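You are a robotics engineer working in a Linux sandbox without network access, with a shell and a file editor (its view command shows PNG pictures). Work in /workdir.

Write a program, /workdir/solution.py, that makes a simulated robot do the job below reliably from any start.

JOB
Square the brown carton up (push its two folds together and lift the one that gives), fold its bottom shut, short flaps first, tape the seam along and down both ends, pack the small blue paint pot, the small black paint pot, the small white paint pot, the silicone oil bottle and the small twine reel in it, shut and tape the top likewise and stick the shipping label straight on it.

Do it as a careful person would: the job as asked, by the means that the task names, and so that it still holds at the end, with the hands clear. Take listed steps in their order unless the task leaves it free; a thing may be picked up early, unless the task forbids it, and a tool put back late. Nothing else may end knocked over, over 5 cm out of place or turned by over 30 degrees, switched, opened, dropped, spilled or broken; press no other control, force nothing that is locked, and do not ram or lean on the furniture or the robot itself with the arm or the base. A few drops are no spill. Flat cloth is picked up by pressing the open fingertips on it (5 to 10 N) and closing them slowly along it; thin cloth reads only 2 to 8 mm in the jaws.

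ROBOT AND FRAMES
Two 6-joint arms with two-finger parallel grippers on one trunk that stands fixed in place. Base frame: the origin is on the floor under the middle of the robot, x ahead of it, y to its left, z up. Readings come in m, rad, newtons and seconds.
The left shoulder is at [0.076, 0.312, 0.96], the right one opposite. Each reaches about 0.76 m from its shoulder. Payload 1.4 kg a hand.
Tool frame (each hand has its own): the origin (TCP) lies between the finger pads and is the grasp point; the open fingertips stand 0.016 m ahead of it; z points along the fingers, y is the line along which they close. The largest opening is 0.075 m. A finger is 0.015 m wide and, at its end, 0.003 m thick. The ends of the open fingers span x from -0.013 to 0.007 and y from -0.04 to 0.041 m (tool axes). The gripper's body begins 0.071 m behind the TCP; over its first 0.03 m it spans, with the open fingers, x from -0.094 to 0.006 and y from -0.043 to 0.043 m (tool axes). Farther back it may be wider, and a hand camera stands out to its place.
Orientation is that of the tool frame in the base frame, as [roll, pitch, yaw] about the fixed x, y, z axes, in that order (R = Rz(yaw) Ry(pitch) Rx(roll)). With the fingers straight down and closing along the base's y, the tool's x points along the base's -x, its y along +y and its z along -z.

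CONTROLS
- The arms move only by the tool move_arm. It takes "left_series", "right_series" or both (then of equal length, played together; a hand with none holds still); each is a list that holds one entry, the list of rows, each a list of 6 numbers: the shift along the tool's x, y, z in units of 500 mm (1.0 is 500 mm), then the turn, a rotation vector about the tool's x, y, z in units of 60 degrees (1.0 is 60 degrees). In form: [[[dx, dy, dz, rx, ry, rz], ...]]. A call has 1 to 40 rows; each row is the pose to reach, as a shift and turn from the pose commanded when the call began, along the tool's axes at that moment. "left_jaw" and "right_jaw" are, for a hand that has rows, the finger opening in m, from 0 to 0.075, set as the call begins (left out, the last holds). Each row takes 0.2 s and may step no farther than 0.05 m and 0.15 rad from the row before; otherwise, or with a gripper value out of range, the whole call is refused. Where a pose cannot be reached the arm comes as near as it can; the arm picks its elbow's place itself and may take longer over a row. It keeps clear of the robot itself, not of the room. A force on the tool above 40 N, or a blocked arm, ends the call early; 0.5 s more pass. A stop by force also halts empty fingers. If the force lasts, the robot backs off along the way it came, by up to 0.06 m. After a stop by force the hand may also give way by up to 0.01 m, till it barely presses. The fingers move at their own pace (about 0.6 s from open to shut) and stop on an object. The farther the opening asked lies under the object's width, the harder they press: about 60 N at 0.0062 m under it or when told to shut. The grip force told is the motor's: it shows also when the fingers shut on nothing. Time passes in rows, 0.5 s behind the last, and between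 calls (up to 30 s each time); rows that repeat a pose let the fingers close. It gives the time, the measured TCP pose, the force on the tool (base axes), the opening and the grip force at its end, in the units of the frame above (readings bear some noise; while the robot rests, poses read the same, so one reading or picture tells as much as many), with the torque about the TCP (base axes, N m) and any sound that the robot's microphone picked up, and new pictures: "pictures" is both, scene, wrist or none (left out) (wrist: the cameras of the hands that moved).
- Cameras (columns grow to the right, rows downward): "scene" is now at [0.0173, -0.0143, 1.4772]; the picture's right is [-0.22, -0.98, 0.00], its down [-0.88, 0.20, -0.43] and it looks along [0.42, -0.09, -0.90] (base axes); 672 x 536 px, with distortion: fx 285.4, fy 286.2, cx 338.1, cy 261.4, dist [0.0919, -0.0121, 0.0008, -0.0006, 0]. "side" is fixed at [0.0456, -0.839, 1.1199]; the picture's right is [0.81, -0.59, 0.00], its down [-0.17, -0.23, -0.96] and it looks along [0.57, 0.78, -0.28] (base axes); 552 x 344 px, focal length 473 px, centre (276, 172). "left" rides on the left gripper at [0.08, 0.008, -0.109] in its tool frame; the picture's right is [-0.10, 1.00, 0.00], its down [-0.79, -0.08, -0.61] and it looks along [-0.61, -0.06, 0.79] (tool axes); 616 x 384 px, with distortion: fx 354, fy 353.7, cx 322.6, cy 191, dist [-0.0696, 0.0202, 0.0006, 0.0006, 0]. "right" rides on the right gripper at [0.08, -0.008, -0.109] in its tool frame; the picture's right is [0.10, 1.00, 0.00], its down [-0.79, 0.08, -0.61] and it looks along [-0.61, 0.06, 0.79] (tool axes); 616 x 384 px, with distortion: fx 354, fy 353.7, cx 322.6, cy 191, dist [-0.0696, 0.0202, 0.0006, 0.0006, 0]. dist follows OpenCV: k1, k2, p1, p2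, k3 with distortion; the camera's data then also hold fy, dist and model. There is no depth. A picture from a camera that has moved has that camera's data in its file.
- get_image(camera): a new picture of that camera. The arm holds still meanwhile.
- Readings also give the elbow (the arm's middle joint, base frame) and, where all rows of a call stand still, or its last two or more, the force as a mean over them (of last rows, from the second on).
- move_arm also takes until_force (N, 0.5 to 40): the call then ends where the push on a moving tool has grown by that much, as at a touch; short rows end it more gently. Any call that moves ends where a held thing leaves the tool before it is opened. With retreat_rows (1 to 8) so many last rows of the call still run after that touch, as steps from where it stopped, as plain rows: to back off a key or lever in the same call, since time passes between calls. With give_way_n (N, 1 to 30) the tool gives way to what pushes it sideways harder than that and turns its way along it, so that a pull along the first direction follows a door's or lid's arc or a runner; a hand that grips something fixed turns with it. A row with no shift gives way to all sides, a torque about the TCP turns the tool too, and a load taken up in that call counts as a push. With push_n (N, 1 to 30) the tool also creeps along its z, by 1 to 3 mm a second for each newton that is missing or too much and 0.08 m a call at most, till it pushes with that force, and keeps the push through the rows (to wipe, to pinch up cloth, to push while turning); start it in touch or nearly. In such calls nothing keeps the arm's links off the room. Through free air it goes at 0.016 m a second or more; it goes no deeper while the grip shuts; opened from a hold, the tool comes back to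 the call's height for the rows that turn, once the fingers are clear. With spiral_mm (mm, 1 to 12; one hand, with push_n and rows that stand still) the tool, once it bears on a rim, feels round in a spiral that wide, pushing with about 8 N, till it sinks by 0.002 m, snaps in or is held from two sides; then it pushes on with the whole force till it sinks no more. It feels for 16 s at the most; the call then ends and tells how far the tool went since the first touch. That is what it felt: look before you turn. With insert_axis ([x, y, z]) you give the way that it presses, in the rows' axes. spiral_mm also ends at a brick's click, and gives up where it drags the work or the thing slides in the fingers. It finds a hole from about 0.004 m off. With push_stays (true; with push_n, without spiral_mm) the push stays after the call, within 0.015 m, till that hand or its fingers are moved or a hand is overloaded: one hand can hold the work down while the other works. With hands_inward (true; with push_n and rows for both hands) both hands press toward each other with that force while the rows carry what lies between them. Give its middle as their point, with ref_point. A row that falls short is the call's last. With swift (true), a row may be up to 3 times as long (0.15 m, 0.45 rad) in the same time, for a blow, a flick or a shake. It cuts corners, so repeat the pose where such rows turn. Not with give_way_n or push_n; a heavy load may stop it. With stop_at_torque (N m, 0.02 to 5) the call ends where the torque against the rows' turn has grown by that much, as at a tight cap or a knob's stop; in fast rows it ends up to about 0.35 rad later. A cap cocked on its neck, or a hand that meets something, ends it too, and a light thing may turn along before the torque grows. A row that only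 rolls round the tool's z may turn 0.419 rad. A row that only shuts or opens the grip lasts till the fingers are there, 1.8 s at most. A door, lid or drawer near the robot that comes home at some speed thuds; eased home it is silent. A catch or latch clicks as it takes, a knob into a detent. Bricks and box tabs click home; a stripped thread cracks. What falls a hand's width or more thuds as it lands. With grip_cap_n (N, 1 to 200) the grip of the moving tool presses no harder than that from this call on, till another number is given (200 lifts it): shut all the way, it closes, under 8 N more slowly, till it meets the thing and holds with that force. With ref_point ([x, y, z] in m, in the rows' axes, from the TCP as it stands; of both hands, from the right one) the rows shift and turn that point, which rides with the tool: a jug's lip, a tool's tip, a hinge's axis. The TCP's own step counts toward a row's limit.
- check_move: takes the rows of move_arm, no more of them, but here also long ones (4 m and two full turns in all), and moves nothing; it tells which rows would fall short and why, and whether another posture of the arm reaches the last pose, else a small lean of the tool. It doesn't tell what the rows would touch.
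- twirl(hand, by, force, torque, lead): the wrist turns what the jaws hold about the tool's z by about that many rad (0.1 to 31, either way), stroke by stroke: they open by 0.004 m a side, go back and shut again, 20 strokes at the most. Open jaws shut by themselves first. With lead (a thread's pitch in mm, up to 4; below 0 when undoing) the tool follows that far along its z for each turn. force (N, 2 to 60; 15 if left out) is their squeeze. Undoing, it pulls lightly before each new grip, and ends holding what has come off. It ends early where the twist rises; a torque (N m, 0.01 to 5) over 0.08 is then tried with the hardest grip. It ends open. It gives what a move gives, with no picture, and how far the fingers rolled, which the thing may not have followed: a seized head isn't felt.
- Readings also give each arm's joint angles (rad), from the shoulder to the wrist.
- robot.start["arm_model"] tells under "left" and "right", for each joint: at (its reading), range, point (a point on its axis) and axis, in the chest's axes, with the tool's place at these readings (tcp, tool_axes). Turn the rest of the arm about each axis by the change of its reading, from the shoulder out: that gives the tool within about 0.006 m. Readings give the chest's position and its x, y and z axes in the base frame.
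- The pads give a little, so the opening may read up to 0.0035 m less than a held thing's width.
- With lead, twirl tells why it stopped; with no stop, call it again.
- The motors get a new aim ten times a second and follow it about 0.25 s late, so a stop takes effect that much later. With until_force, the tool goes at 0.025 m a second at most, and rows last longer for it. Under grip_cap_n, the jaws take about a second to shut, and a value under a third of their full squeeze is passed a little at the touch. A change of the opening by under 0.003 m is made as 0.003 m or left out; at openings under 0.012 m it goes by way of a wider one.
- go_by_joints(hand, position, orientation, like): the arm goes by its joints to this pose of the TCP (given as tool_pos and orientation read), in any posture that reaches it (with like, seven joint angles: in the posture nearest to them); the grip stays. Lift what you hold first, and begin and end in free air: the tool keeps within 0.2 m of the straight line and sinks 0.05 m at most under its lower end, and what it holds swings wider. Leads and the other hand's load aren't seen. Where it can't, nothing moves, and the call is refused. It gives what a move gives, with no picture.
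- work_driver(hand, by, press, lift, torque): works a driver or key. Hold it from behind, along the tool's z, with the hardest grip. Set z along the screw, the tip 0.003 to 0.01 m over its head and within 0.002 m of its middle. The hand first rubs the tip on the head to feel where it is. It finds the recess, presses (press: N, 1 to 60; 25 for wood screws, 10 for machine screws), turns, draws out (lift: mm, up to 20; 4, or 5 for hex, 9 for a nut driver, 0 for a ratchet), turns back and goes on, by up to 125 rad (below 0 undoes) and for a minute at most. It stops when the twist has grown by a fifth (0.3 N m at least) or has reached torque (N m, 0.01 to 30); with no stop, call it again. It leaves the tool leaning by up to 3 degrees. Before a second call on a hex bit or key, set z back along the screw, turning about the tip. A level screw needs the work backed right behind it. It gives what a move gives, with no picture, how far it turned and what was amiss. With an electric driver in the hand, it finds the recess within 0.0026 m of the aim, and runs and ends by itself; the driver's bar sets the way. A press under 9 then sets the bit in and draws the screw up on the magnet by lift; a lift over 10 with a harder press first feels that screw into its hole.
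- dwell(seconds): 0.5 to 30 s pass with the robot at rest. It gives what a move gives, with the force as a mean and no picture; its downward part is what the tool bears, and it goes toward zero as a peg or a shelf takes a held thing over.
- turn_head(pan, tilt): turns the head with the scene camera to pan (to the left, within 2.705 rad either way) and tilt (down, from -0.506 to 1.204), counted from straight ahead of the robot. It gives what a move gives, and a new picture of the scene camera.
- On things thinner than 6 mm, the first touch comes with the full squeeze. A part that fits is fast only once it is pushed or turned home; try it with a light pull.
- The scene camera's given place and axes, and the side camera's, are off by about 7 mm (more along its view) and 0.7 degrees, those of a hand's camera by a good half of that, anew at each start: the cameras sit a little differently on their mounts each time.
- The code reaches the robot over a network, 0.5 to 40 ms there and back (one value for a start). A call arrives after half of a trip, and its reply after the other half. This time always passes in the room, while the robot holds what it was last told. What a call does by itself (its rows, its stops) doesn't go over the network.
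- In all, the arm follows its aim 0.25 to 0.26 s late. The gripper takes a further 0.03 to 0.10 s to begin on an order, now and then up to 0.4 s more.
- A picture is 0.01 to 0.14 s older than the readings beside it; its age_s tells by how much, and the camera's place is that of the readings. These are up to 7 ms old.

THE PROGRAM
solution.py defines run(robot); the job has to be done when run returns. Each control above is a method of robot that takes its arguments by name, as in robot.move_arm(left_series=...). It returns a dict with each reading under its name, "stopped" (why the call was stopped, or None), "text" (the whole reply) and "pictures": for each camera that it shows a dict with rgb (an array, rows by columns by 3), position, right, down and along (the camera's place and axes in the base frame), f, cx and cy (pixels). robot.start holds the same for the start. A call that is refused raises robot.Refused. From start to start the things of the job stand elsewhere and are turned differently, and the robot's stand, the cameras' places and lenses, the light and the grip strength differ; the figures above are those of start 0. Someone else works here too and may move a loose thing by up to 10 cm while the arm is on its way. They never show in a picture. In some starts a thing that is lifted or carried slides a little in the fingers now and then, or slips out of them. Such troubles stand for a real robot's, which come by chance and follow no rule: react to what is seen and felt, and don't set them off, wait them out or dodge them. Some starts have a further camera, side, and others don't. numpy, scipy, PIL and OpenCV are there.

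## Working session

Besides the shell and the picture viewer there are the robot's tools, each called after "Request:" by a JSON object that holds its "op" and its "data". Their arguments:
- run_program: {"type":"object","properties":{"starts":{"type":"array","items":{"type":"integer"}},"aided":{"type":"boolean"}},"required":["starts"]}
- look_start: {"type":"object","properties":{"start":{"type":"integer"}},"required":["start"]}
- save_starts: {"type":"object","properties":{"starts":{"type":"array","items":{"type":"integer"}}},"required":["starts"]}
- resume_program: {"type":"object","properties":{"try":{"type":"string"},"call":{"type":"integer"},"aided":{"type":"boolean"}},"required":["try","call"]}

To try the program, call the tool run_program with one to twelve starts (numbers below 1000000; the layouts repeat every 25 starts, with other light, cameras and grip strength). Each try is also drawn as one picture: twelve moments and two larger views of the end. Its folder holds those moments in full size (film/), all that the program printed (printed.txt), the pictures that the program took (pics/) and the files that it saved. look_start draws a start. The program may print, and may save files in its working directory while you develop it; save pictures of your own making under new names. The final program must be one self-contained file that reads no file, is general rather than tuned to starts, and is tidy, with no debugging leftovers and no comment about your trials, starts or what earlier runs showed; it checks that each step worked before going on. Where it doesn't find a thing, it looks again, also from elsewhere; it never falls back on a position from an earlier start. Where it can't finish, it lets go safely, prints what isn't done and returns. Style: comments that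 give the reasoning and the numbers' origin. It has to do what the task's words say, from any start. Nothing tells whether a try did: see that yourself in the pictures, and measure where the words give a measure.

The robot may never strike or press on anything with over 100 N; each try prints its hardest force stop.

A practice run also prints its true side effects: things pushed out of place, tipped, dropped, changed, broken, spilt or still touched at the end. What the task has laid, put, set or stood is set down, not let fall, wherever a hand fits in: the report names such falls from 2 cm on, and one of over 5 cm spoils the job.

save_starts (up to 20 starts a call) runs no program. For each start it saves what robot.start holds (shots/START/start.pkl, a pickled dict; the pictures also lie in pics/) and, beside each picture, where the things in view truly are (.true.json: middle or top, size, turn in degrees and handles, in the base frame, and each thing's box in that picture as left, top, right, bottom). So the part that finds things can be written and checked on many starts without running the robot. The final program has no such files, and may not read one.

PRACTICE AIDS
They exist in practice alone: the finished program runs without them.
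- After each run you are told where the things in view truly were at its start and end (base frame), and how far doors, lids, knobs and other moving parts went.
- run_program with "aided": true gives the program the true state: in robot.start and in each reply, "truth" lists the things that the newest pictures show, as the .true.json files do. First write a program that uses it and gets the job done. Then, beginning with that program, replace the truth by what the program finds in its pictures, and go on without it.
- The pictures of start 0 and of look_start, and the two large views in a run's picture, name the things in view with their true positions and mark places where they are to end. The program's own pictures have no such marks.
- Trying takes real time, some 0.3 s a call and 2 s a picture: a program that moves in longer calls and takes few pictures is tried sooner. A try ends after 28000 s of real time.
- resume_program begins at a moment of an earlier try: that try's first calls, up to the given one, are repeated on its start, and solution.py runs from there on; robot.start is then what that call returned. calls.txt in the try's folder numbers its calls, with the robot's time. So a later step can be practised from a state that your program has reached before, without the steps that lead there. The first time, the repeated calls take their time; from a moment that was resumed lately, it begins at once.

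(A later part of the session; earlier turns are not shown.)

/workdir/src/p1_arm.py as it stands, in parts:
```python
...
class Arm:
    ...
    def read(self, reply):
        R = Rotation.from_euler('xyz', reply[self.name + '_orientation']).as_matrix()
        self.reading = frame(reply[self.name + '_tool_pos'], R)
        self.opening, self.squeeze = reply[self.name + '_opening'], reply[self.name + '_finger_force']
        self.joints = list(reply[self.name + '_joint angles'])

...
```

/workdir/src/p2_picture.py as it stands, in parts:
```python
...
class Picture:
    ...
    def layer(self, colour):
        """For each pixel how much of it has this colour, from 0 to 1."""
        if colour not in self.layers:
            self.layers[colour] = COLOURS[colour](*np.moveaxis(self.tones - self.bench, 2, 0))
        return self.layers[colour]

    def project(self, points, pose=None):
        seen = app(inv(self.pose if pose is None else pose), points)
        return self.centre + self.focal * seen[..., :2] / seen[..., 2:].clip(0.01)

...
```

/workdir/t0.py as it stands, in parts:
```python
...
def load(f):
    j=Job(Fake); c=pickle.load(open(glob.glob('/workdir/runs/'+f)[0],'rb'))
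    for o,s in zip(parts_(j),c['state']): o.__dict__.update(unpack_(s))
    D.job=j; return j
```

```bash
cd /workdir; cat t0.py; cat > /tmp/a.py <<'E'
exec(open('t0.py').read())
d,what,M,shape,t=pickle.load(open('runs/144_start184/see0040_005.pkl','rb')); p=object.__new__(Picture); p.__dict__.update(d)
o=cv2.imread('runs/144_start184/o0040_005.jpg')
im=p.rgb[:,:,::-1].copy()
H=im.shape[0]
o=cv2.resize(o,(H,H))
cv2.imwrite('v/m.png',np.hstack([im,o]))
E
python /tmp/a.py
```

```text
import sys,pickle,numpy as np,glob
S={'__name__':'sol'}; exec(compile(open('/workdir/solution.py').read(),'solution.py','exec'),S); globals().update({k:v for k,v in S.items() if k[0]!='_'}); unpack_=S['unpack_']
class Fake:
    class Refused(Exception): pass
    start=pickle.load(open('/workdir/shots/0/start.pkl','rb'))
def load(f):
    j=Job(Fake); c=pickle.load(open(glob.glob('/workdir/runs/'+f)[0],'rb'))
    for o,s in zip(parts_(j),c['state']): o.__dict__.update(unpack_(s))
    D.job=j; return j
```

View /workdir/v/m.png

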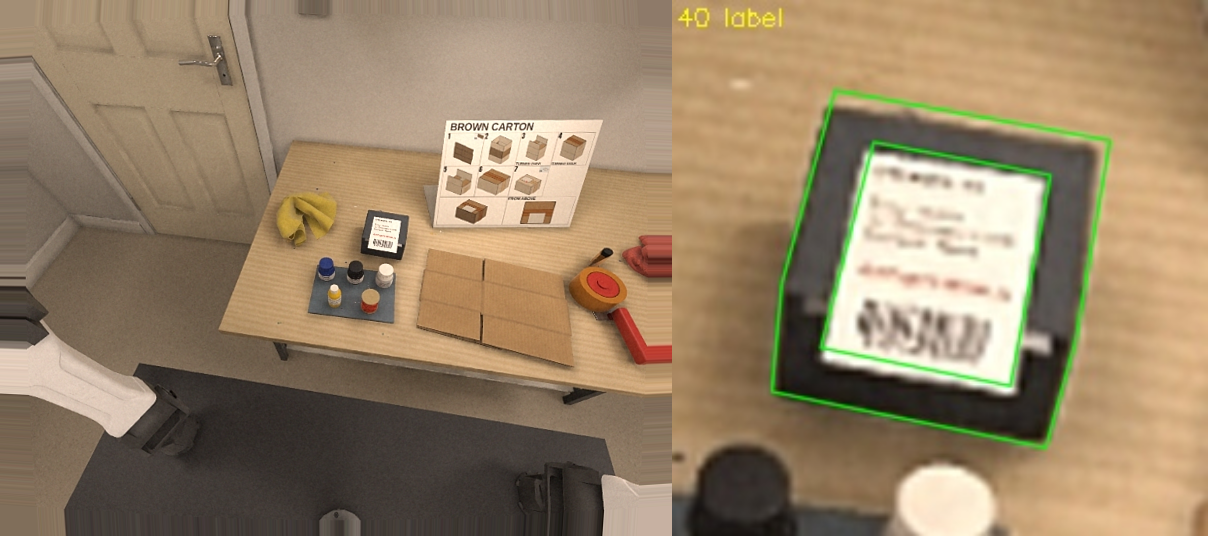

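```bash
cd /workdir; cat > /tmp/a.py <<'E'
exec(open('t0.py').read())
d,what,M,shape,t=pickle.load(open('runs/144_start184/see0040_005.pkl','rb')); p=object.__new__(Picture); p.__dict__.update(d)
u,v=p.project(M[:3,3]).round().astype(int); s=np.s_[v-40:v+45,u-40:u+40]
ims=[p.rgb[s][:,:,::-1]]+[np.dstack([(p.layer(c)[s]*255).astype(np.uint8)]*3) for c in('white','black','thing')]
cv2.imwrite('v/m.png',cv2.resize(np.hstack(ims),None,fx=4,fy=4,interpolation=0))
print(p.bench)
for dv,du in [(-12,10),(-5,-12),(5,10),(-22,0),(-8,19),(24,0),(-8,-19)]: print(dv,du,p.rgb[v+dv,u+du],p.tones[v+dv,u+du]-p.bench)
E
python /tmp/a.py; grep -h "label" runs/14[34]_*/out.txt | grep -E "(see|SURE) label" | awk '{print $(NF-8),$(NF-7),$(NF-6),$(NF-5)}' | head -0; for r in runs/14[34]_*; do grep -m1 -E "(see|SURE) label" $r/out.txt; done
```

```text
[0.204 0.307 5.055]
-12 10 [232 229 215] [-0.189 -0.24   0.285]
-5 -12 [255 251 232] [-0.18  -0.229  0.447]
5 10 [238 213 195] [-0.124 -0.219  0.35 ]
-22 0 [204 167 125] [-0.014 -0.029  0.065]
-8 19 [89 86 80] [-0.163 -0.25  -0.563]
24 0 [40 35 26] [-0.06  -0.079 -1.393]
-8 -19 [84 77 71] [-0.115 -0.207 -0.689]
   37 see label [0.61  0.158] 24 0.76 0.67 1.0 e [  1. -12.   0.] -2 
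   37 see label [0.653 0.158] -1 0.72 0.62 1.3 e [17.  9.  0.] 3 
   37 see label [0.648 0.087] 1 0.65 0.66 1.2 e [ 9. -3.  0.] 1 
   37 see label [0.634 0.089] 0 0.64 0.64 1.4 e [-5. -1.  0.] 0 
   37 see label [0.619 0.038] 3 0.68 0.66 1.1 e [-2.  5.  0.] 0 
   72 see label [0.638 0.093] -11 0.75 0.66 1.2 e [ -8. -13.   0.] -1 
   37 see label [ 0.627 -0.076] 1 0.65 0.62 1.2 e [-9. -8.  0.] -1 
   37 see label [ 0.531 -0.019] -9 0.63 0.60 1.1 e [-4.  4.  0.] 0 
   37 see label [0.614 0.053] 4 0.67 0.62 1.1 e [  1. -26.   0.] -2 
   37 see label [0.605 0.051] -5 0.85 0.69 1.1 e [-11.  -6.   0.] 2 
   37 see label [0.55  0.121] -7 0.70 0.56 1.2 e [ 1. -5.  0.] 1 
   37 see label [0.613 0.009] -2 0.71 0.66 1.3 e [5. 4. 0.] 2 
   37 see label [0.653 0.157] -2 0.70 0.61 1.3 e [17.  8.  0.] 2 
   37 see label [0.648 0.088] 1 0.66 0.66 1.2 e [ 9. -2.  0.] 1 
   37 see label [0.563 0.161] -15 0.72 0.61 0.9 e [-6. -1.  0.] 0 
   37 UNSURE label [ 0.61 -0.02] -4 0.52 0.42 1.2 e [6. 6. 0.] 0 
   37 see label [0.534 0.193] 2 0.81 0.66 0.9 e [-5.  3.  0.] 2 
   37 see label [0.62  0.049] -7 0.66 0.62 1.0 e [14. -7.  0.] -1 
   37 see label [0.608 0.145] -16 0.75 0.67 1.1 e [-4. -7.  0.] 2 
   37 see label [0.57  0.134] -8 0.75 0.65 0.9 e [4. 6. 0.] 2 
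   37 see label [0.659 0.071] -15 0.73 0.65 1.4 e [-14.  -5.   0.] 1 
   37 see label [0.583 0.144] 2 0.76 0.68 1.2 e [-6.  4.  0.] 2 
```

View /workdir/v/m.png

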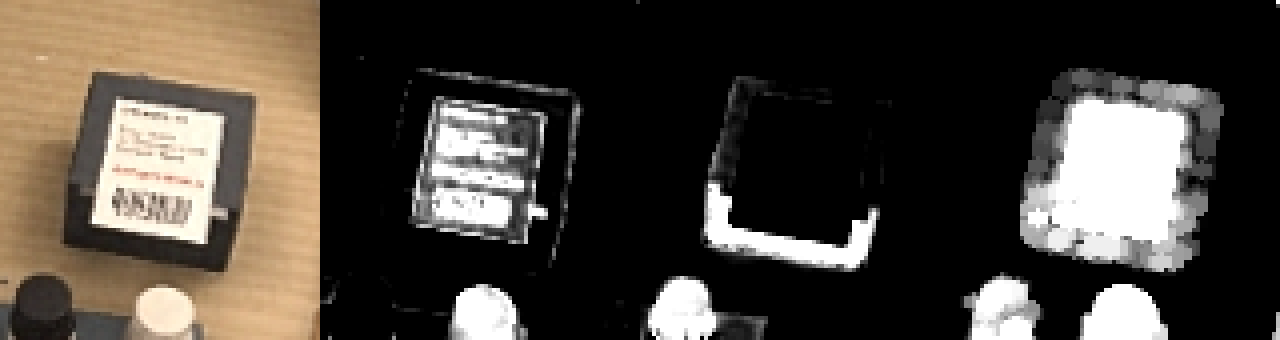

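```bash
cd /workdir; cat src/p4_bench.py
```

```text
from p3_things import *  #dev

# ---------------------------------------------------------------------------------------------
# The job: what is known of the bench, and the tape gun's handling
# ---------------------------------------------------------------------------------------------

PARKED = {'left': frame([0.2, 0.58, 1.0], aim(50, 10)), 'right': frame([0.0, -0.66, 0.98], aim(-100, 10))}
# Before anything is found: all that lies on the bench is under 0.1 m high, but for a card that
# stands at its back.
LYING_THINGS = block(on_table(0.6, 0), 0.8, 1.8, 0.09)
BACK, BACK_HEIGHT = 0.68, 0.29


def handle_grip(side, tilt, along=0.025, up=-0.002):
    """A tool pose in the gun's frame. The fingers lean toward the nose; with side 1 the camera is on that side."""
    return frame([along, 0, up], axes(Ry(-tilt) @ -UP, [side, 0, 0]))


# The plain grips reach the gun as it is found, with more tilt the farther off that is. The working
# grip is turned half round, so that the wrist can hold the gun nose down at the carton; it needs the
# gun to lie turned outward. A gun that has fallen may need one of the other turned grips.
PLAIN_GRIPS = [handle_grip(-1, tilt) for tilt in (0, 12, 24, 36)]
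TURNED_GRIPS = [handle_grip(1, tilt) for tilt in (0, 12, -12, -24)]
WORKING_GRIP = handle_grip(1, 15, 0.048, -0.005)
HANDLE = 0.014, 0.036  # the opening on it: 22 mm across, 35 mm from corner to corner
FULL_GRIP, LOOSE = 200, 10

STARTED, SPRUNG = 22, 50  # a flap that has been bent to 45 or 90 degrees springs back to these
FOLDED = 33  # from this angle on, a fingertip takes a long flap down without sliding the carton
BOTTOM_UP, UPRIGHT = 0.177, 0.101  # height of the upper creases, on open flaps and on the bottom
# Edges of the fingers from tip to root: the four of the shut pair, and the back of one open finger.
SHUT_EDGES = np.array([[(tip, side * 0.003, 0.016), (root, side * 0.018, -0.04)]
                       for tip, root in ((-0.012, -0.058), (0.006, 0.006)) for side in (-1, 1)])
OPEN_EDGE = np.array([[(-0.003, -0.0405, 0.016), (-0.003, -0.0595, -0.04)]])


class Standing:
    """The standing carton: its frame on the bench, its upper creases' height, its flaps' angles."""

    def __init__(self, pose, rim, square):
        self.pose, self.rim, self.square, self.flaps = pose, rim, square, OPEN.copy()

    def plates(self, pose, square, *flaps):
        return carton_plates(pose @ frame(UP * (self.rim - WALL / 2)), square, flaps,
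                             OPEN if self.rim == BOTTOM_UP else SHUT)

    def model(self, pose, *shape):
        return card(self.plates(pose, *shape))

    def box(self):
        above = FLAP * np.cos(np.radians(min(self.flaps.min(), 85)))
        skew = HALF_WIDTH * abs(np.cos(np.radians(self.square)))
        out = CARD / 2 - FLAP * np.sin(np.radians(min(self.flaps.min(), 0)))
        return block(self.pose, 2 * (HALF_WIDTH + out), 2 * (HALF_LENGTH + skew + out), self.rim + above)

    def in_view(self):
        """The flaps whose angles a picture can tell: the long ones hide the short ones once they lean."""
        return (NEAR, FAR) if self.flaps[[NEAR, FAR]].max() > 15 else (NEAR, FAR, LEFT, RIGHT)

    def outline(self, picture, side=None, angle=None):
        """The pixels that the carton covers, or would cover with one flap at another angle."""
        flaps = np.where(np.arange(4) == side, angle, self.flaps)
        return picture.draw([plate.corners() for plate in self.plates(self.pose, self.square, *flaps)]) > 0

    def raised_flaps(self, picture):
        """The flaps' angles, put right where card shows beyond the outline as a raised flap would."""
        flaps = self.flaps.copy()
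        beyond = (cv2.dilate(self.outline(picture).astype(np.uint8), np.ones((5, 5))) == 0) & ~picture.hidden
        for side, angle in itertools.product(self.in_view(), (SPRUNG, STARTED, 0)):
            only = beyond & self.outline(picture, side, angle)
            if angle < self.flaps[side] - 15 and only.sum() > 25 and picture.layer('card')[only].mean() > 0.75:
                flaps[side] = angle
        return flaps

    def point(self, x, y, z=0.0):
        """A point in the carton's axes, with z counted from the upper creases."""
        return app(self.pose, [x, y, self.rim + z])

    def aim(self, heading, tilt, roll=0.0):
        return self.pose[:3, :3] @ aim(heading, tilt, roll)

    def flap(self, side, angle=0.0):
        """A frame in the middle of a flap's crease: z along the flap, x out of its outer face."""
        return self.pose @ carton_wall(side, self.square) @ frame(UP * self.rim, Ry(-angle))

    def way_down(self, side, last):
        """Angles 8 degrees apart for a finger that folds a flap, from well outside of it."""
        return range(last, int(self.flaps[side]) - 16, -8)[::-1]

    def folding(self, side, angle, R, place, reach=0.056, edges=SHUT_EDGES):
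        """The tool pose in which a finger holds a flap at this angle, at a place along its crease.

        At first the finger's slanting edge bears on the flap's free edge, which presses the carton
        down and keeps it from sliding. Once the flap lies along the finger, the tip takes over.
        """
        flap, runs = self.flap(side, angle), edges[:, 1] - edges[:, 0]
        seen = runs @ R.T @ self.flap(side)[:3, :3]
        slants = np.degrees(np.arctan2(-seen[:, 0], seen[:, 2]))
        k = slants.argmax()
        if angle >= slants[k]:
            return touching(app(flap, [0, place, reach]), R, edges[k, 0])
        share = (FLAP - reach) / np.hypot(seen[k, 0], seen[k, 2])
        return touching(app(flap, [0, place + share * seen[k, 1], FLAP]), R, edges[k, 0] + share * runs[k])


class Workplace:
    """Keeps track of the things on the bench, and finds them again when they have moved."""

    def __init__(self, robot):
        self.rig = Rig(robot)
        self.left, self.right = self.rig.arms
        self.eye = Eye(self.rig)
        self.edge = None
        self.lying, self.square, self.far_flaps = None, 2.0, OPEN  # the carton while it does not stand
        self.carton = None
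        self.gun = self.gun_home = self.gun_rest = self.grip = None
        self.feeder = None
        self.items = {}

    def feeder_box(self):
        return Box(self.feeder @ frame([0.015, 0, -LABEL_HEIGHT / 2]), [0.145, 0.12, LABEL_HEIGHT])

    def clutter(self, *without):
        """Boxes round all that is on the bench, but for the things named."""
        if self.edge is None:
            return [LYING_THINGS, block(on_table(BACK + 0.2, -0.15), 0.4, 0.8, BACK_HEIGHT)]
        boxes = {'back': block(on_table(max(BACK, self.edge + 0.44) + 0.2, -0.15), 0.4, 0.8, BACK_HEIGHT),
                 'feeder': self.feeder_box()}
        if self.carton is not None:
            boxes['carton'] = self.carton.box()
        else:
            corners = np.concatenate([plate.corners() for plate in lying_plates(frame(), self.square, self.far_flaps)])
            low, high = corners.min(0), corners.max(0)
            boxes['carton'] = Box(self.lying @ frame((low + high) / 2), high - low)
        if self.grip is None:
            boxes['handle'] = Box(self.gun, [0.12, 0.022, 0.03])
            boxes['gun'] = Box(self.gun @ frame([0.16, 0.018, 0]), [0.17, 0.125, 2 * GUN_HEIGHT])
        for item, pose in self.items.items():
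            boxes[item] = block(pose, item.width, item.width, item.height)
        return [box for name, box in boxes.items() if name not in without]

    def park(self, *arms):
        """Move hands out of the head camera's view."""
        for arm in arms or self.rig.arms:
            if apart(arm.pose, PARKED[arm.name]) > 0.06:
                arm.travel(PARKED[arm.name], self.clutter())

    def look_round(self, what, look, picture=None, free=None):
        """What look finds in a picture; if that fails, again with the free hands parked and the head turned."""
        def pictures():
            yield picture or self.eye.scene()
            for arm in self.rig.arms if free is None else free:
                self.park(arm)
            for head in (HEAD, *OTHER_HEADS):
                yield self.eye.scene(head)

        sightings = []
        for each in pictures():
            seen = look(each)
            check(what, seen, each, seen.model)  #dev
            if seen.clear:
                return seen
            sightings += [seen] * seen.sure
        if not sightings:
            raise Trouble(f'the {what} is not to be seen')
        return max(sightings, key=lambda seen: seen.share)

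    def find(self, what, model, middle, reach, turns=(0,), shape=(), slack=(), picture=None, free=None):
        """Search round one or more poses."""
        def look(each):
            return likeliest(*[search(each, model, pose, reach, turns, shape, slack)
                               for pose in np.reshape(middle, (-1, 4, 4))])

        return self.look_round(what, look, picture, free)

    def track(self, what, model, pose, turns=(0,), shape=(), slack=(), hand=None, picture=None, free=None):
        """Measure a thing where it was last, with a hand's camera if one is given, or else search."""
        near = self.eye.take(hand.name) if hand else picture or self.eye.scene()
        seen = measure([near], model, pose, shape, slack)
        if hand and not seen.clear:
            # At the end of its reach a hand lies up to 20 mm from where it is thought to be.
            seen = search(near, model, pose, (0.03, 0.03), (0,), shape, slack)
        check(what, seen, near, model)  #dev
        if seen.clear:
            return seen
        # Someone else may have moved it by 0.1 m.
        return self.find(what, model, pose, (0.14, 0.14), turns, shape, slack, None if hand else near, free)

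    def approach(self, locate, hover):
        """Bring the hands near a thing, and again if it has moved meanwhile or they had to leave."""
        pose = locate(False)
        for _ in range(3):
            hover()
            hands = [arm.pose for arm in self.rig.arms]
            before, pose = pose, locate(True)
            if apart(pose, before) < 0.012 and np.linalg.norm(turn_between(pose, before)) < 0.15:
                if any(apart(arm.pose, hand) > 0.02 for arm, hand in zip(self.rig.arms, hands)):
                    hover()
                return
        raise Trouble('it does not stay in its place')

    def lying_model(self, pose, square):
        return card(lying_plates(pose, square, self.far_flaps))

    def locate_lying(self, near=False):
        seen = self.track('carton', self.lying_model, self.lying, range(-30, 31, 10), [self.square],
                          [0.1 if self.square < 3 else 8])
        self.lying, self.square = seen.pose, seen.shape[0]
        return self.lying

    def locate_carton(self, near=False, free=None):
        """With a hand near it, less of the carton is seen, so its shape is then taken as known."""
        carton, picture = self.carton, self.eye.scene()
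        for _ in range(2):
            seen = self.track('carton', carton.model, carton.pose, range(-75, 91, 15), [carton.square, *carton.flaps],
                              [1] * 5 if near else [5, 6, 6, 6, 6], picture=picture, free=free)
            carton.pose, carton.square, carton.flaps, picture = seen.pose, seen.shape[0], seen.shape[1:], seen.pictures[0]
            expected, carton.flaps = carton.flaps, carton.raised_flaps(picture)
            if (carton.flaps == expected).all():
                break
            print('   OPEN', carton.flaps.round())  #dev
        return carton.pose

    def note_item(self, item, seen):
        """Whether it is on the mat or beside it makes 4 mm in its measured place."""
        under = item.under(seen.pose)
        rise = ground(seen.pictures[0], *under[:2])[0][:3, 3] - under
        if abs(rise[2]) > MAT / 2:
            seen = measure(seen.pictures, seen.model, moved(seen.pose, rise))
        self.items[item] = seen.pose

    def locate_item(self, item, hand=None, picture=None):
        """Measure an item where it stood, with a hand's camera if one is given, or else examine it."""
        near, pose = self.eye.take(hand.name) if hand else picture or self.eye.scene(), self.items[item]
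        seen = measure([near], item.model, pose)
        if hand and not seen.clear:
            seen = search(near, item.model, pose, (0.03, 0.03))
        seen = despite_glare(item, seen)
        check(item.name, seen, near, seen.model)  #dev
        if item.stands(pose) and seen.sure and seen.share > 0.65:
            self.note_item(item, seen)
        else:
            self.examine(item)

    def examine(self, item):
        """Search for an item that has been moved or has fallen, and look at it from a second side."""
        others = [app(self.feeder, FEEDER), self.carton.box().corners()]
        others += [points for other, pose in self.items.items() if other is not item for points, _ in other.bare(pose)]
        self.park()
        found = self.look_round(
            item.name, lambda each: search_item(each.without(others), item, item.under(self.items[item])))
        self.items[item] = found.pose
        foot = ground(found.pictures[0], *item.under(found.pose)[:2])[0]
        middle = foot[:3, 3] + UP * item.width / 2

        def view(arm):
            # At this place, in tool axes, the camera sees all of it, just clear of the fingertips.
            poses = [touching(middle, aim(arm.heading(middle), tilt, roll), [-0.01, 0, 0.1])
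                     for tilt in (0, 15, 30, 45) for roll in range(-135, 181, 45)]
            # The more its line of sight differs from the head's, the better.
            return arm.choose(poses, lambda pose: [pose], self.clutter(), 0.075, cost=lambda pose: 0.2 * unit(
                middle - app(pose, HAND_CAMERA.mean(0))) @ unit(middle - HEAD_PLACE))

        arm = max(self.rig.arms, key=lambda arm: view(arm)[1])
        arm.travel(view(arm)[0], self.clutter(), 0.075)
        seen = attitude_of([found.pictures[0], self.eye.take(arm.name).without(others)], item, foot)
        check(item.name, seen, seen.pictures[0], seen.model)  #dev
        if seen.share < 0.45:
            raise Trouble(f'the {item.name} is not to be made out')
        self.note_item(item, seen)
        self.park(arm)

    def look_at_end(self):
        """A picture of the standing carton's right end and top, from the right hand's camera."""
        arm, carton = self.right, self.carton
        # The camera sees this place, in tool axes, from 0.3 m and just clear of the fingertips.
        in_view = np.array([-0.05, 0, 0.16])
        poses = [touching(carton.point(0, -HALF_LENGTH, -0.03), carton.aim(heading, tilt), in_view)
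                 for heading in (80, 70, 60, 50) for tilt in (38, 30, 22)]
        arm.travel(arm.choose(poses, lambda pose: [pose], self.clutter())[0], self.clutter(), 0.075)
        picture = self.eye.take('right')
        self.park(arm)
        return picture

    def tape_on_end(self, picture):
        """Places (x, z from the bench) in a 4 mm grid on the right end wall that show tape."""
        grid = cuboid(np.arange(-0.1, 0.1, 0.004), [-HALF_LENGTH - CARD / 2], np.arange(0, self.carton.rim - 0.004, 0.004))
        taped = grid[picture.at(picture.layer('tape'), picture.project(app(self.carton.pose, grid))) > 0.5]
        keep(picture, self.carton.model(self.carton.pose, 90, *self.carton.flaps), 'end'); print('   end', len(taped), *((taped.min(0), taped.max(0), np.median(taped, axis=0)) if len(taped) else ()))  #dev
        return taped[:, ::2]

    def see_flaps(self):
        """From above, a half-raised long flap hides in the carton's outline; from the end it shows."""
        carton = self.carton
        self.locate_carton()
        pictures = [self.eye.scene(), self.look_at_end()]

        def agreement(side, angle):
            # Of angles that the pictures cannot tell apart, the one that was expected wins.
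            return sum((picture.layer('card') - 0.5)[carton.outline(picture, side, angle) & ~picture.hidden].sum()
                       for picture in pictures) - abs(angle - carton.flaps[side])

        for side in 2 * carton.in_view():
            carton.flaps[side] = max([carton.flaps[side], *range(0, 91, 6)], key=lambda angle: agreement(side, angle))
        print('   flaps', carton.flaps.round(), flaps()); [keep(p, carton.model(carton.pose, carton.square, *carton.flaps), 'flaps') for p in pictures]  #dev

    def see_which_way_up(self):
        """With its bottom taped it has one outline whichever way up it is; the tape on its end tells."""
        if self.carton is None:
            self.carton = Standing(self.lying @ frame([-FLAP / 2, 0, 0]), UPRIGHT, 90.0)
        self.carton = Standing(self.carton.pose, BOTTOM_UP, 90.0)
        self.carton.flaps = SHUT.copy()
        self.park()
        pose = self.find('carton', self.carton.model, self.carton.pose, (0.15, 0.15), range(-75, 91, 15),
                         [90, *SHUT], [3] * 5).pose
        self.carton.pose = pose
        taped = self.tape_on_end(self.look_at_end())
        if len(taped) < 30:
            raise Trouble("no tape is seen on the carton's end")
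        x, z = np.median(taped, axis=0)
        if z < 0.05:
            self.carton = Standing(pose, UPRIGHT, 90.0)
        elif z < 0.11 and x > 0:
            self.carton, self.lying, self.square = None, pose @ frame([FLAP / 2, 0, 0]), 90.0
        elif z < 0.11:
            raise Trouble('the carton lies with its opening away from the hands')

    def see_open_carton(self):
        """While all its flaps are open it may lie, flat or squared to any degree, or stand."""
        picture, standing = self.eye.scene(), Standing(self.lying, BOTTOM_UP, 85.0)
        lying = likeliest(*[search(picture, self.lying_model, self.lying, (0.14, 0.14), range(-30, 31, 15),
                                   [square], [8]) for square in (2, 25, 50, 75, 100)])
        upright = search(picture, standing.model, self.lying @ frame([0.05, 0, 0]),
                         (0.16, 0.14), range(-30, 31, 15), [85, *OPEN], [8] * 5)
        check('carton', lying, picture, self.lying_model); print('   upright', round(upright.merit, 2), round(lying.merit, 2))  #dev
        if not (lying.sure or upright.sure):
            raise Trouble('the carton is not to be seen')
        if upright.merit > lying.merit:
            self.carton, standing.pose, standing.square = standing, upright.pose, upright.shape[0]
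        else:
            self.lying, self.square = lying.pose, max(lying.shape[0], 2)

    def survey(self):
        """Calibrate on the flat carton, then find everything else."""
        self.park()
        flat = self.find('flat carton', flat_carton, on_table(0.45, -0.18), (0.2, 0.2), range(-40, 41, 10)).pose
        scenes, views = [self.eye.scene()], []
        flat = measure(scenes, flat_carton, flat).pose
        for arm in self.rig.arms:
            outline = app(flat, RING * [0.14, 0.2, 0] + [0, -HALF_WIDTH, 0])
            for angles in self.eye.viewpoints(arm, outline, self.clutter()):
                arm.travel(arm.posture(angles).tools[0], self.clutter(), jaw=0)
                picture = self.eye.take(arm.name)
                views.append((arm, arm.angles, picture))
            self.park(arm)
        scenes.append(self.eye.scene())
        again = measure(scenes[1:], flat_carton, flat)
        if not again.sure or apart(again.pose, flat) > 0.003:
            raise Trouble('the carton was moved during the calibration')
        self.lying = self.eye.calibrate(flat, scenes, views)
        picture = self.eye.scene()
        self.gun = self.gun_home = self.find('tape gun', gun, frame([0.44, -0.56, TABLE + GUN_HEIGHT]),
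                                             (0.2, 0.24), range(-40, 41, 10), picture=picture).pose
        self.feeder = self.find('label', feeder, frame([0.6, 0.1, TABLE + LABEL_HEIGHT]), (0.2, 0.3),
                                range(-30, 31, 15), picture=picture).pose
        for item in ITEMS:
            self.items[item] = self.look_round(item.name, lambda each: despite_glare(
                item, search(each, item.model, frame([0.44, 0.12, TABLE + MAT]), (0.24, 0.32))), picture).pose
        self.edge = bench_edge(picture)

    def locate_gun(self):
        """If it has fallen, it is anywhere on the right of the bench, and in any of its attitudes."""
        seen, middle = measure([self.eye.scene()], gun, self.gun), frame([0.4, -0.56, TABLE + GUN_HEIGHT])
        if not (seen.clear and seen.share > 0.75):
            seen = self.find('tape gun', gun, middle @ GUN_ATTITUDES, (0.24, 0.4), range(0, 360, 20))
        check('tape gun', seen, seen.pictures[0], gun)  #dev
        self.gun = seen.pose

    def take_gun(self, grip, free=None, force=FULL_GRIP):
        arm = self.right

        def locate(near):
            self.gun = self.track('tape gun', gun, self.gun, range(-30, 31, 10), hand=near and arm, free=free).pose
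            return self.gun

        def hover():
            arm.travel(moved(self.gun @ grip, UP * 0.07), self.clutter(), jaw=0.06)

        self.approach(locate, hover)
        pose = self.gun @ grip
        arm.lead([moved(pose, UP * z) for z in (0.045, 0.025, 0.01, 0, 0)], step=0.012)
        if not HANDLE[0] < arm.grip(0, force) < HANDLE[1]:
            raise Trouble("the fingers missed the gun's handle")
        self.hold_gun(grip)
        trace_gun('grip')  #dev
        arm.go(moved(pose, UP * 0.02), moved(pose, UP * 0.1), step=0.02)
        trace_gun('lifted')  #dev
        self.feel_gun()

    def hold_gun(self, grip):
        self.grip = grip
        self.right.load = Load(np.c_[app(inv(grip), GUN_BALLS[:, :3]), GUN_BALLS[:, 3]], GUN_WEIGHT,
                               app(inv(grip), GUN_MIDDLE))

    def feel_gun(self):
        if self.right.opening < HANDLE[0]:
            raise Trouble('the gun has slipped out of the fingers')

    def see_gun_in_hand(self):
        """Correct the grip by how the held gun is seen; it can slide and turn between the pads.

        The head sees the arm's own error too. Returns a grip that makes up for that, for use near here.
        """
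        pictures = [self.eye.scene(), self.eye.take('right')]
        tool, (head, hand) = self.right.pose, [picture.pose for picture in pictures]
        shifts = cuboid(*[np.arange(-0.012, 0.013, 0.003)] * 2, [0])

        def held(grip):
            return gun(tool @ inv(grip))

        def fitted(grip):
            pictures[0].pose = head
            shift = pictures[0].best_shift(held(grip), shifts)[0]
            pictures[0].pose = moved(head, -shift)
            # The pads' normal is the tool's y, so it slides along x and z and turns about y.
            x, _, share = fit(pictures, lambda x: held(grip @ twist(x[:6])),
                              [0.008, 0.001, 0.004, 0.015, 0.06, 0.015, 0.004, 0.004, 0.004],
                              (0.016, 0.01, 0.006, 0.004), lambda x: [moved(head, -shift - x[6:]), hand])
            print('   droop', np.degrees(turn_between(self.grip, grip)).round(), 'arm', ((shift + x[6:]) * 1000).round()); check_held(x[:6], share, pictures, tool @ inv(grip @ twist(x[:6])), tool @ inv(self.grip))  #dev
            return share, grip @ twist(x[:6]), shift + x[6:]

        # Its weight turns it by 2.5 degrees in the pads. Another angle has to fit clearly better.
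        best = max((self.grip @ frame(R=Ry(droop)) for droop in range(-24, 25, 4)),
                   key=lambda grip: pictures[0].best_shift(held(grip), shifts)[1]
                   + pictures[1].best_shift(held(grip), ZERO[None])[1])
        usual, other = fitted(self.grip @ frame([0, 0, 0.002], Ry(2.5))), fitted(best)
        share, grip, shift = other if other[0] > usual[0] + 0.06 else usual
        if share < 0.4:
            raise Trouble('the gun is not as expected in the hand')
        self.hold_gun(grip)
        return grip @ inv(moved(tool, shift)) @ tool

    def put_gun(self, place):
        arm, pose = self.right, place @ self.grip
        arm.travel(moved(pose, UP * 0.09), self.clutter())
        self.feel_gun()
        arm.lead([moved(pose, UP * 0.04), moved(pose, UP * 0.012)])
        # With the weight no longer allowed for, the soft arm lets the gun down on the bench.
        arm.load, self.grip, self.gun = Load(), None, place
        arm.go(pose, step=0.01)
        arm.grip(0.06)
        clear = pose @ frame([0, 0, -0.04])
        arm.go(clear, moved(clear, UP * 0.05))

    def rest_for_gun(self):
        """A bare place, as far to the right as can be, at which both grips reach the gun."""
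        plain = self.right.choose(PLAIN_GRIPS, lambda grip: [moved(self.gun_home @ grip, UP * z) for z in (0, 0.07)])[0]
        picture, grips = self.eye.scene(), (plain, WORKING_GRIP)
        bare = np.maximum(picture.layer('bench'), picture.draw([points for points, _ in gun(self.gun)]) > 0)
        head = np.r_[RING * 0.06 + ROLL, RING[::2] * 0.03 + ROLLER, RING[::2] * 0.03 + [0.19, -0.01, 0]]
        places = [frame([x, y, TABLE + GUN_HEIGHT], Rz(yaw)) for x, y, yaw
                  in itertools.product(np.arange(0.22, 0.43, 0.02), np.arange(-0.77, -0.52, 0.02), range(0, 46, 5))]

        def cost(place):
            taken = 1 - picture.at(bare, picture.project(app(place, head - UP * GUN_HEIGHT))).mean()
            return 2 * taken + 0.7 * app(place, ROLL)[1]

        # The gun rests on its roll, which has to be well on the bench.
        return self.right.choose([place for place in places if app(place, ROLL)[0] > self.edge + 0.065],
                                 lambda place: [moved(place @ grip, UP * z) for grip in grips for z in (0, 0.07)],
                                 cost=cost)[0]
```

```bash
cd /workdir; cat /tmp/lastpic.py; cat /tmp/cp.py; ls runs/143_start175/pics | head -30; ls runs/143_start175/ck* | head -3; cat edit.py; ls runs | wc -l; df -h /workdir | tail -1
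```

```text
import sys,glob,re,cv2,numpy as np
ims=[]
for r in sys.argv[1:]:
    r,_,k=r.partition(':'); fs=sorted(glob.glob(f'/workdir/runs/{r}/pics/*_scene.png'),key=lambda f:int(re.search(r'(\d+)_\w+\.png',f)[1]))
    f=fs[int(k or -1)]; print(f); im=cv2.imread(f); ims.append(cv2.resize(im[60:400,230:672],None,fx=1.25,fy=1.25,interpolation=cv2.INTER_CUBIC))
cv2.imwrite('/workdir/v/m.png',np.hstack(ims))
"""cp.py run call call ... : pictures of these calls"""
import cv2,numpy as np,glob,re,sys
R=glob.glob('/workdir/runs/'+sys.argv[1]+'*')[0]+'/'
calls=[l.split() for l in open(R+'calls.txt')]
n=[int(c[0]) for c in calls if c[-1] in('get_image','turn_head')]
fs=sorted(glob.glob(R+'pics/*.png'),key=lambda f:int(re.search(r'(\d+)_\w+\.png',f)[1]))
m=dict(zip(n[::-1],fs[::-1])); ims=[]
for k in map(int,sys.argv[2:]):
    k=min(m,key=lambda c:abs(c-k)); im=cv2.imread(m[k]); im=im[40:424,30:646] if 'scene' in m[k] else cv2.resize(im,(616,384)); im=im.copy(); cv2.putText(im,str(k),(5,20),0,0.7,(0,255,255),2); ims.append(im); print(k,m[k])
while len(ims)>3 and len(ims)%3: ims.append(0*ims[0])
cv2.imwrite('/workdir/v/m.png',np.vstack([np.hstack(ims[i:i+3]) for i in range(0,len(ims),3)]))
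000_left.json
000_left.png
000_right.json
000_right.png
000_scene.json
000_scene.png
000_side.json
000_side.png
004_scene.json
004_scene.png
005_scene.json
005_scene.png
006_scene.json
006_scene.png
008_left.json
008_left.png
011_left.json
011_left.png
013_left.json
013_left.png
016_left.json
016_left.png
019_left.json
019_left.png
021_left.json
021_left.png
024_left.json
024_left.png
028_right.json
028_right.png
runs/143_start175/ck0037.pkl
runs/143_start175/ck0057.pkl
runs/143_start175/ck0092.pkl
"""helpers for editing the sources"""
import re,glob
def files(): return sorted(glob.glob('/workdir/src/*.py'))
def sub(old,new,count=1):
    hits=[f for f in files() if old in open(f).read()]
    assert len(hits)==1,(len(hits),old[:70])
    s=open(hits[0]).read(); assert count==0 or s.count(old)==count,(s.count(old),old[:70]); open(hits[0],'w').write(s.replace(old,new))
def put(name,text,cls=None,after=None):
    """replace def name (or insert after def `after`); empty text deletes"""
    hits=[]; text=text.lstrip("\n")
    for f in files():
        if f.endswith('dev.py'): continue
        s=open(f).read(); a=s.find(f'class {cls}') if cls else 0
        if a<0: continue
        ind='    ' if (text.startswith(' ') or cls or not text) else ''
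        m=re.compile(rf'^(?:{ind}@\w+\n)?{ind}def {after or name}\(',re.M).search(s,a)
        if m:
            e=re.compile(rf'\n\n+(?= {{0,{len(ind)}}}[^ \n])|\n*\Z').search(s,m.end()); hits.append((f,s,m.start(),e))
    assert len(hits)==1,(name,len(hits))
    f,s,a,e=hits[0]; text=text.strip('\n'); gap='\n\n' if text.startswith(' ') else '\n\n\n'
    if after: s=s[:e.start()]+gap+text+s[e.start():]
    elif text: s=s[:a]+text+s[e.start():]
    else: s=s[:a]+s[e.end():]
    open(f,'w').write(s)
236
/dev/vda        252G   19G   63G  23% /
```

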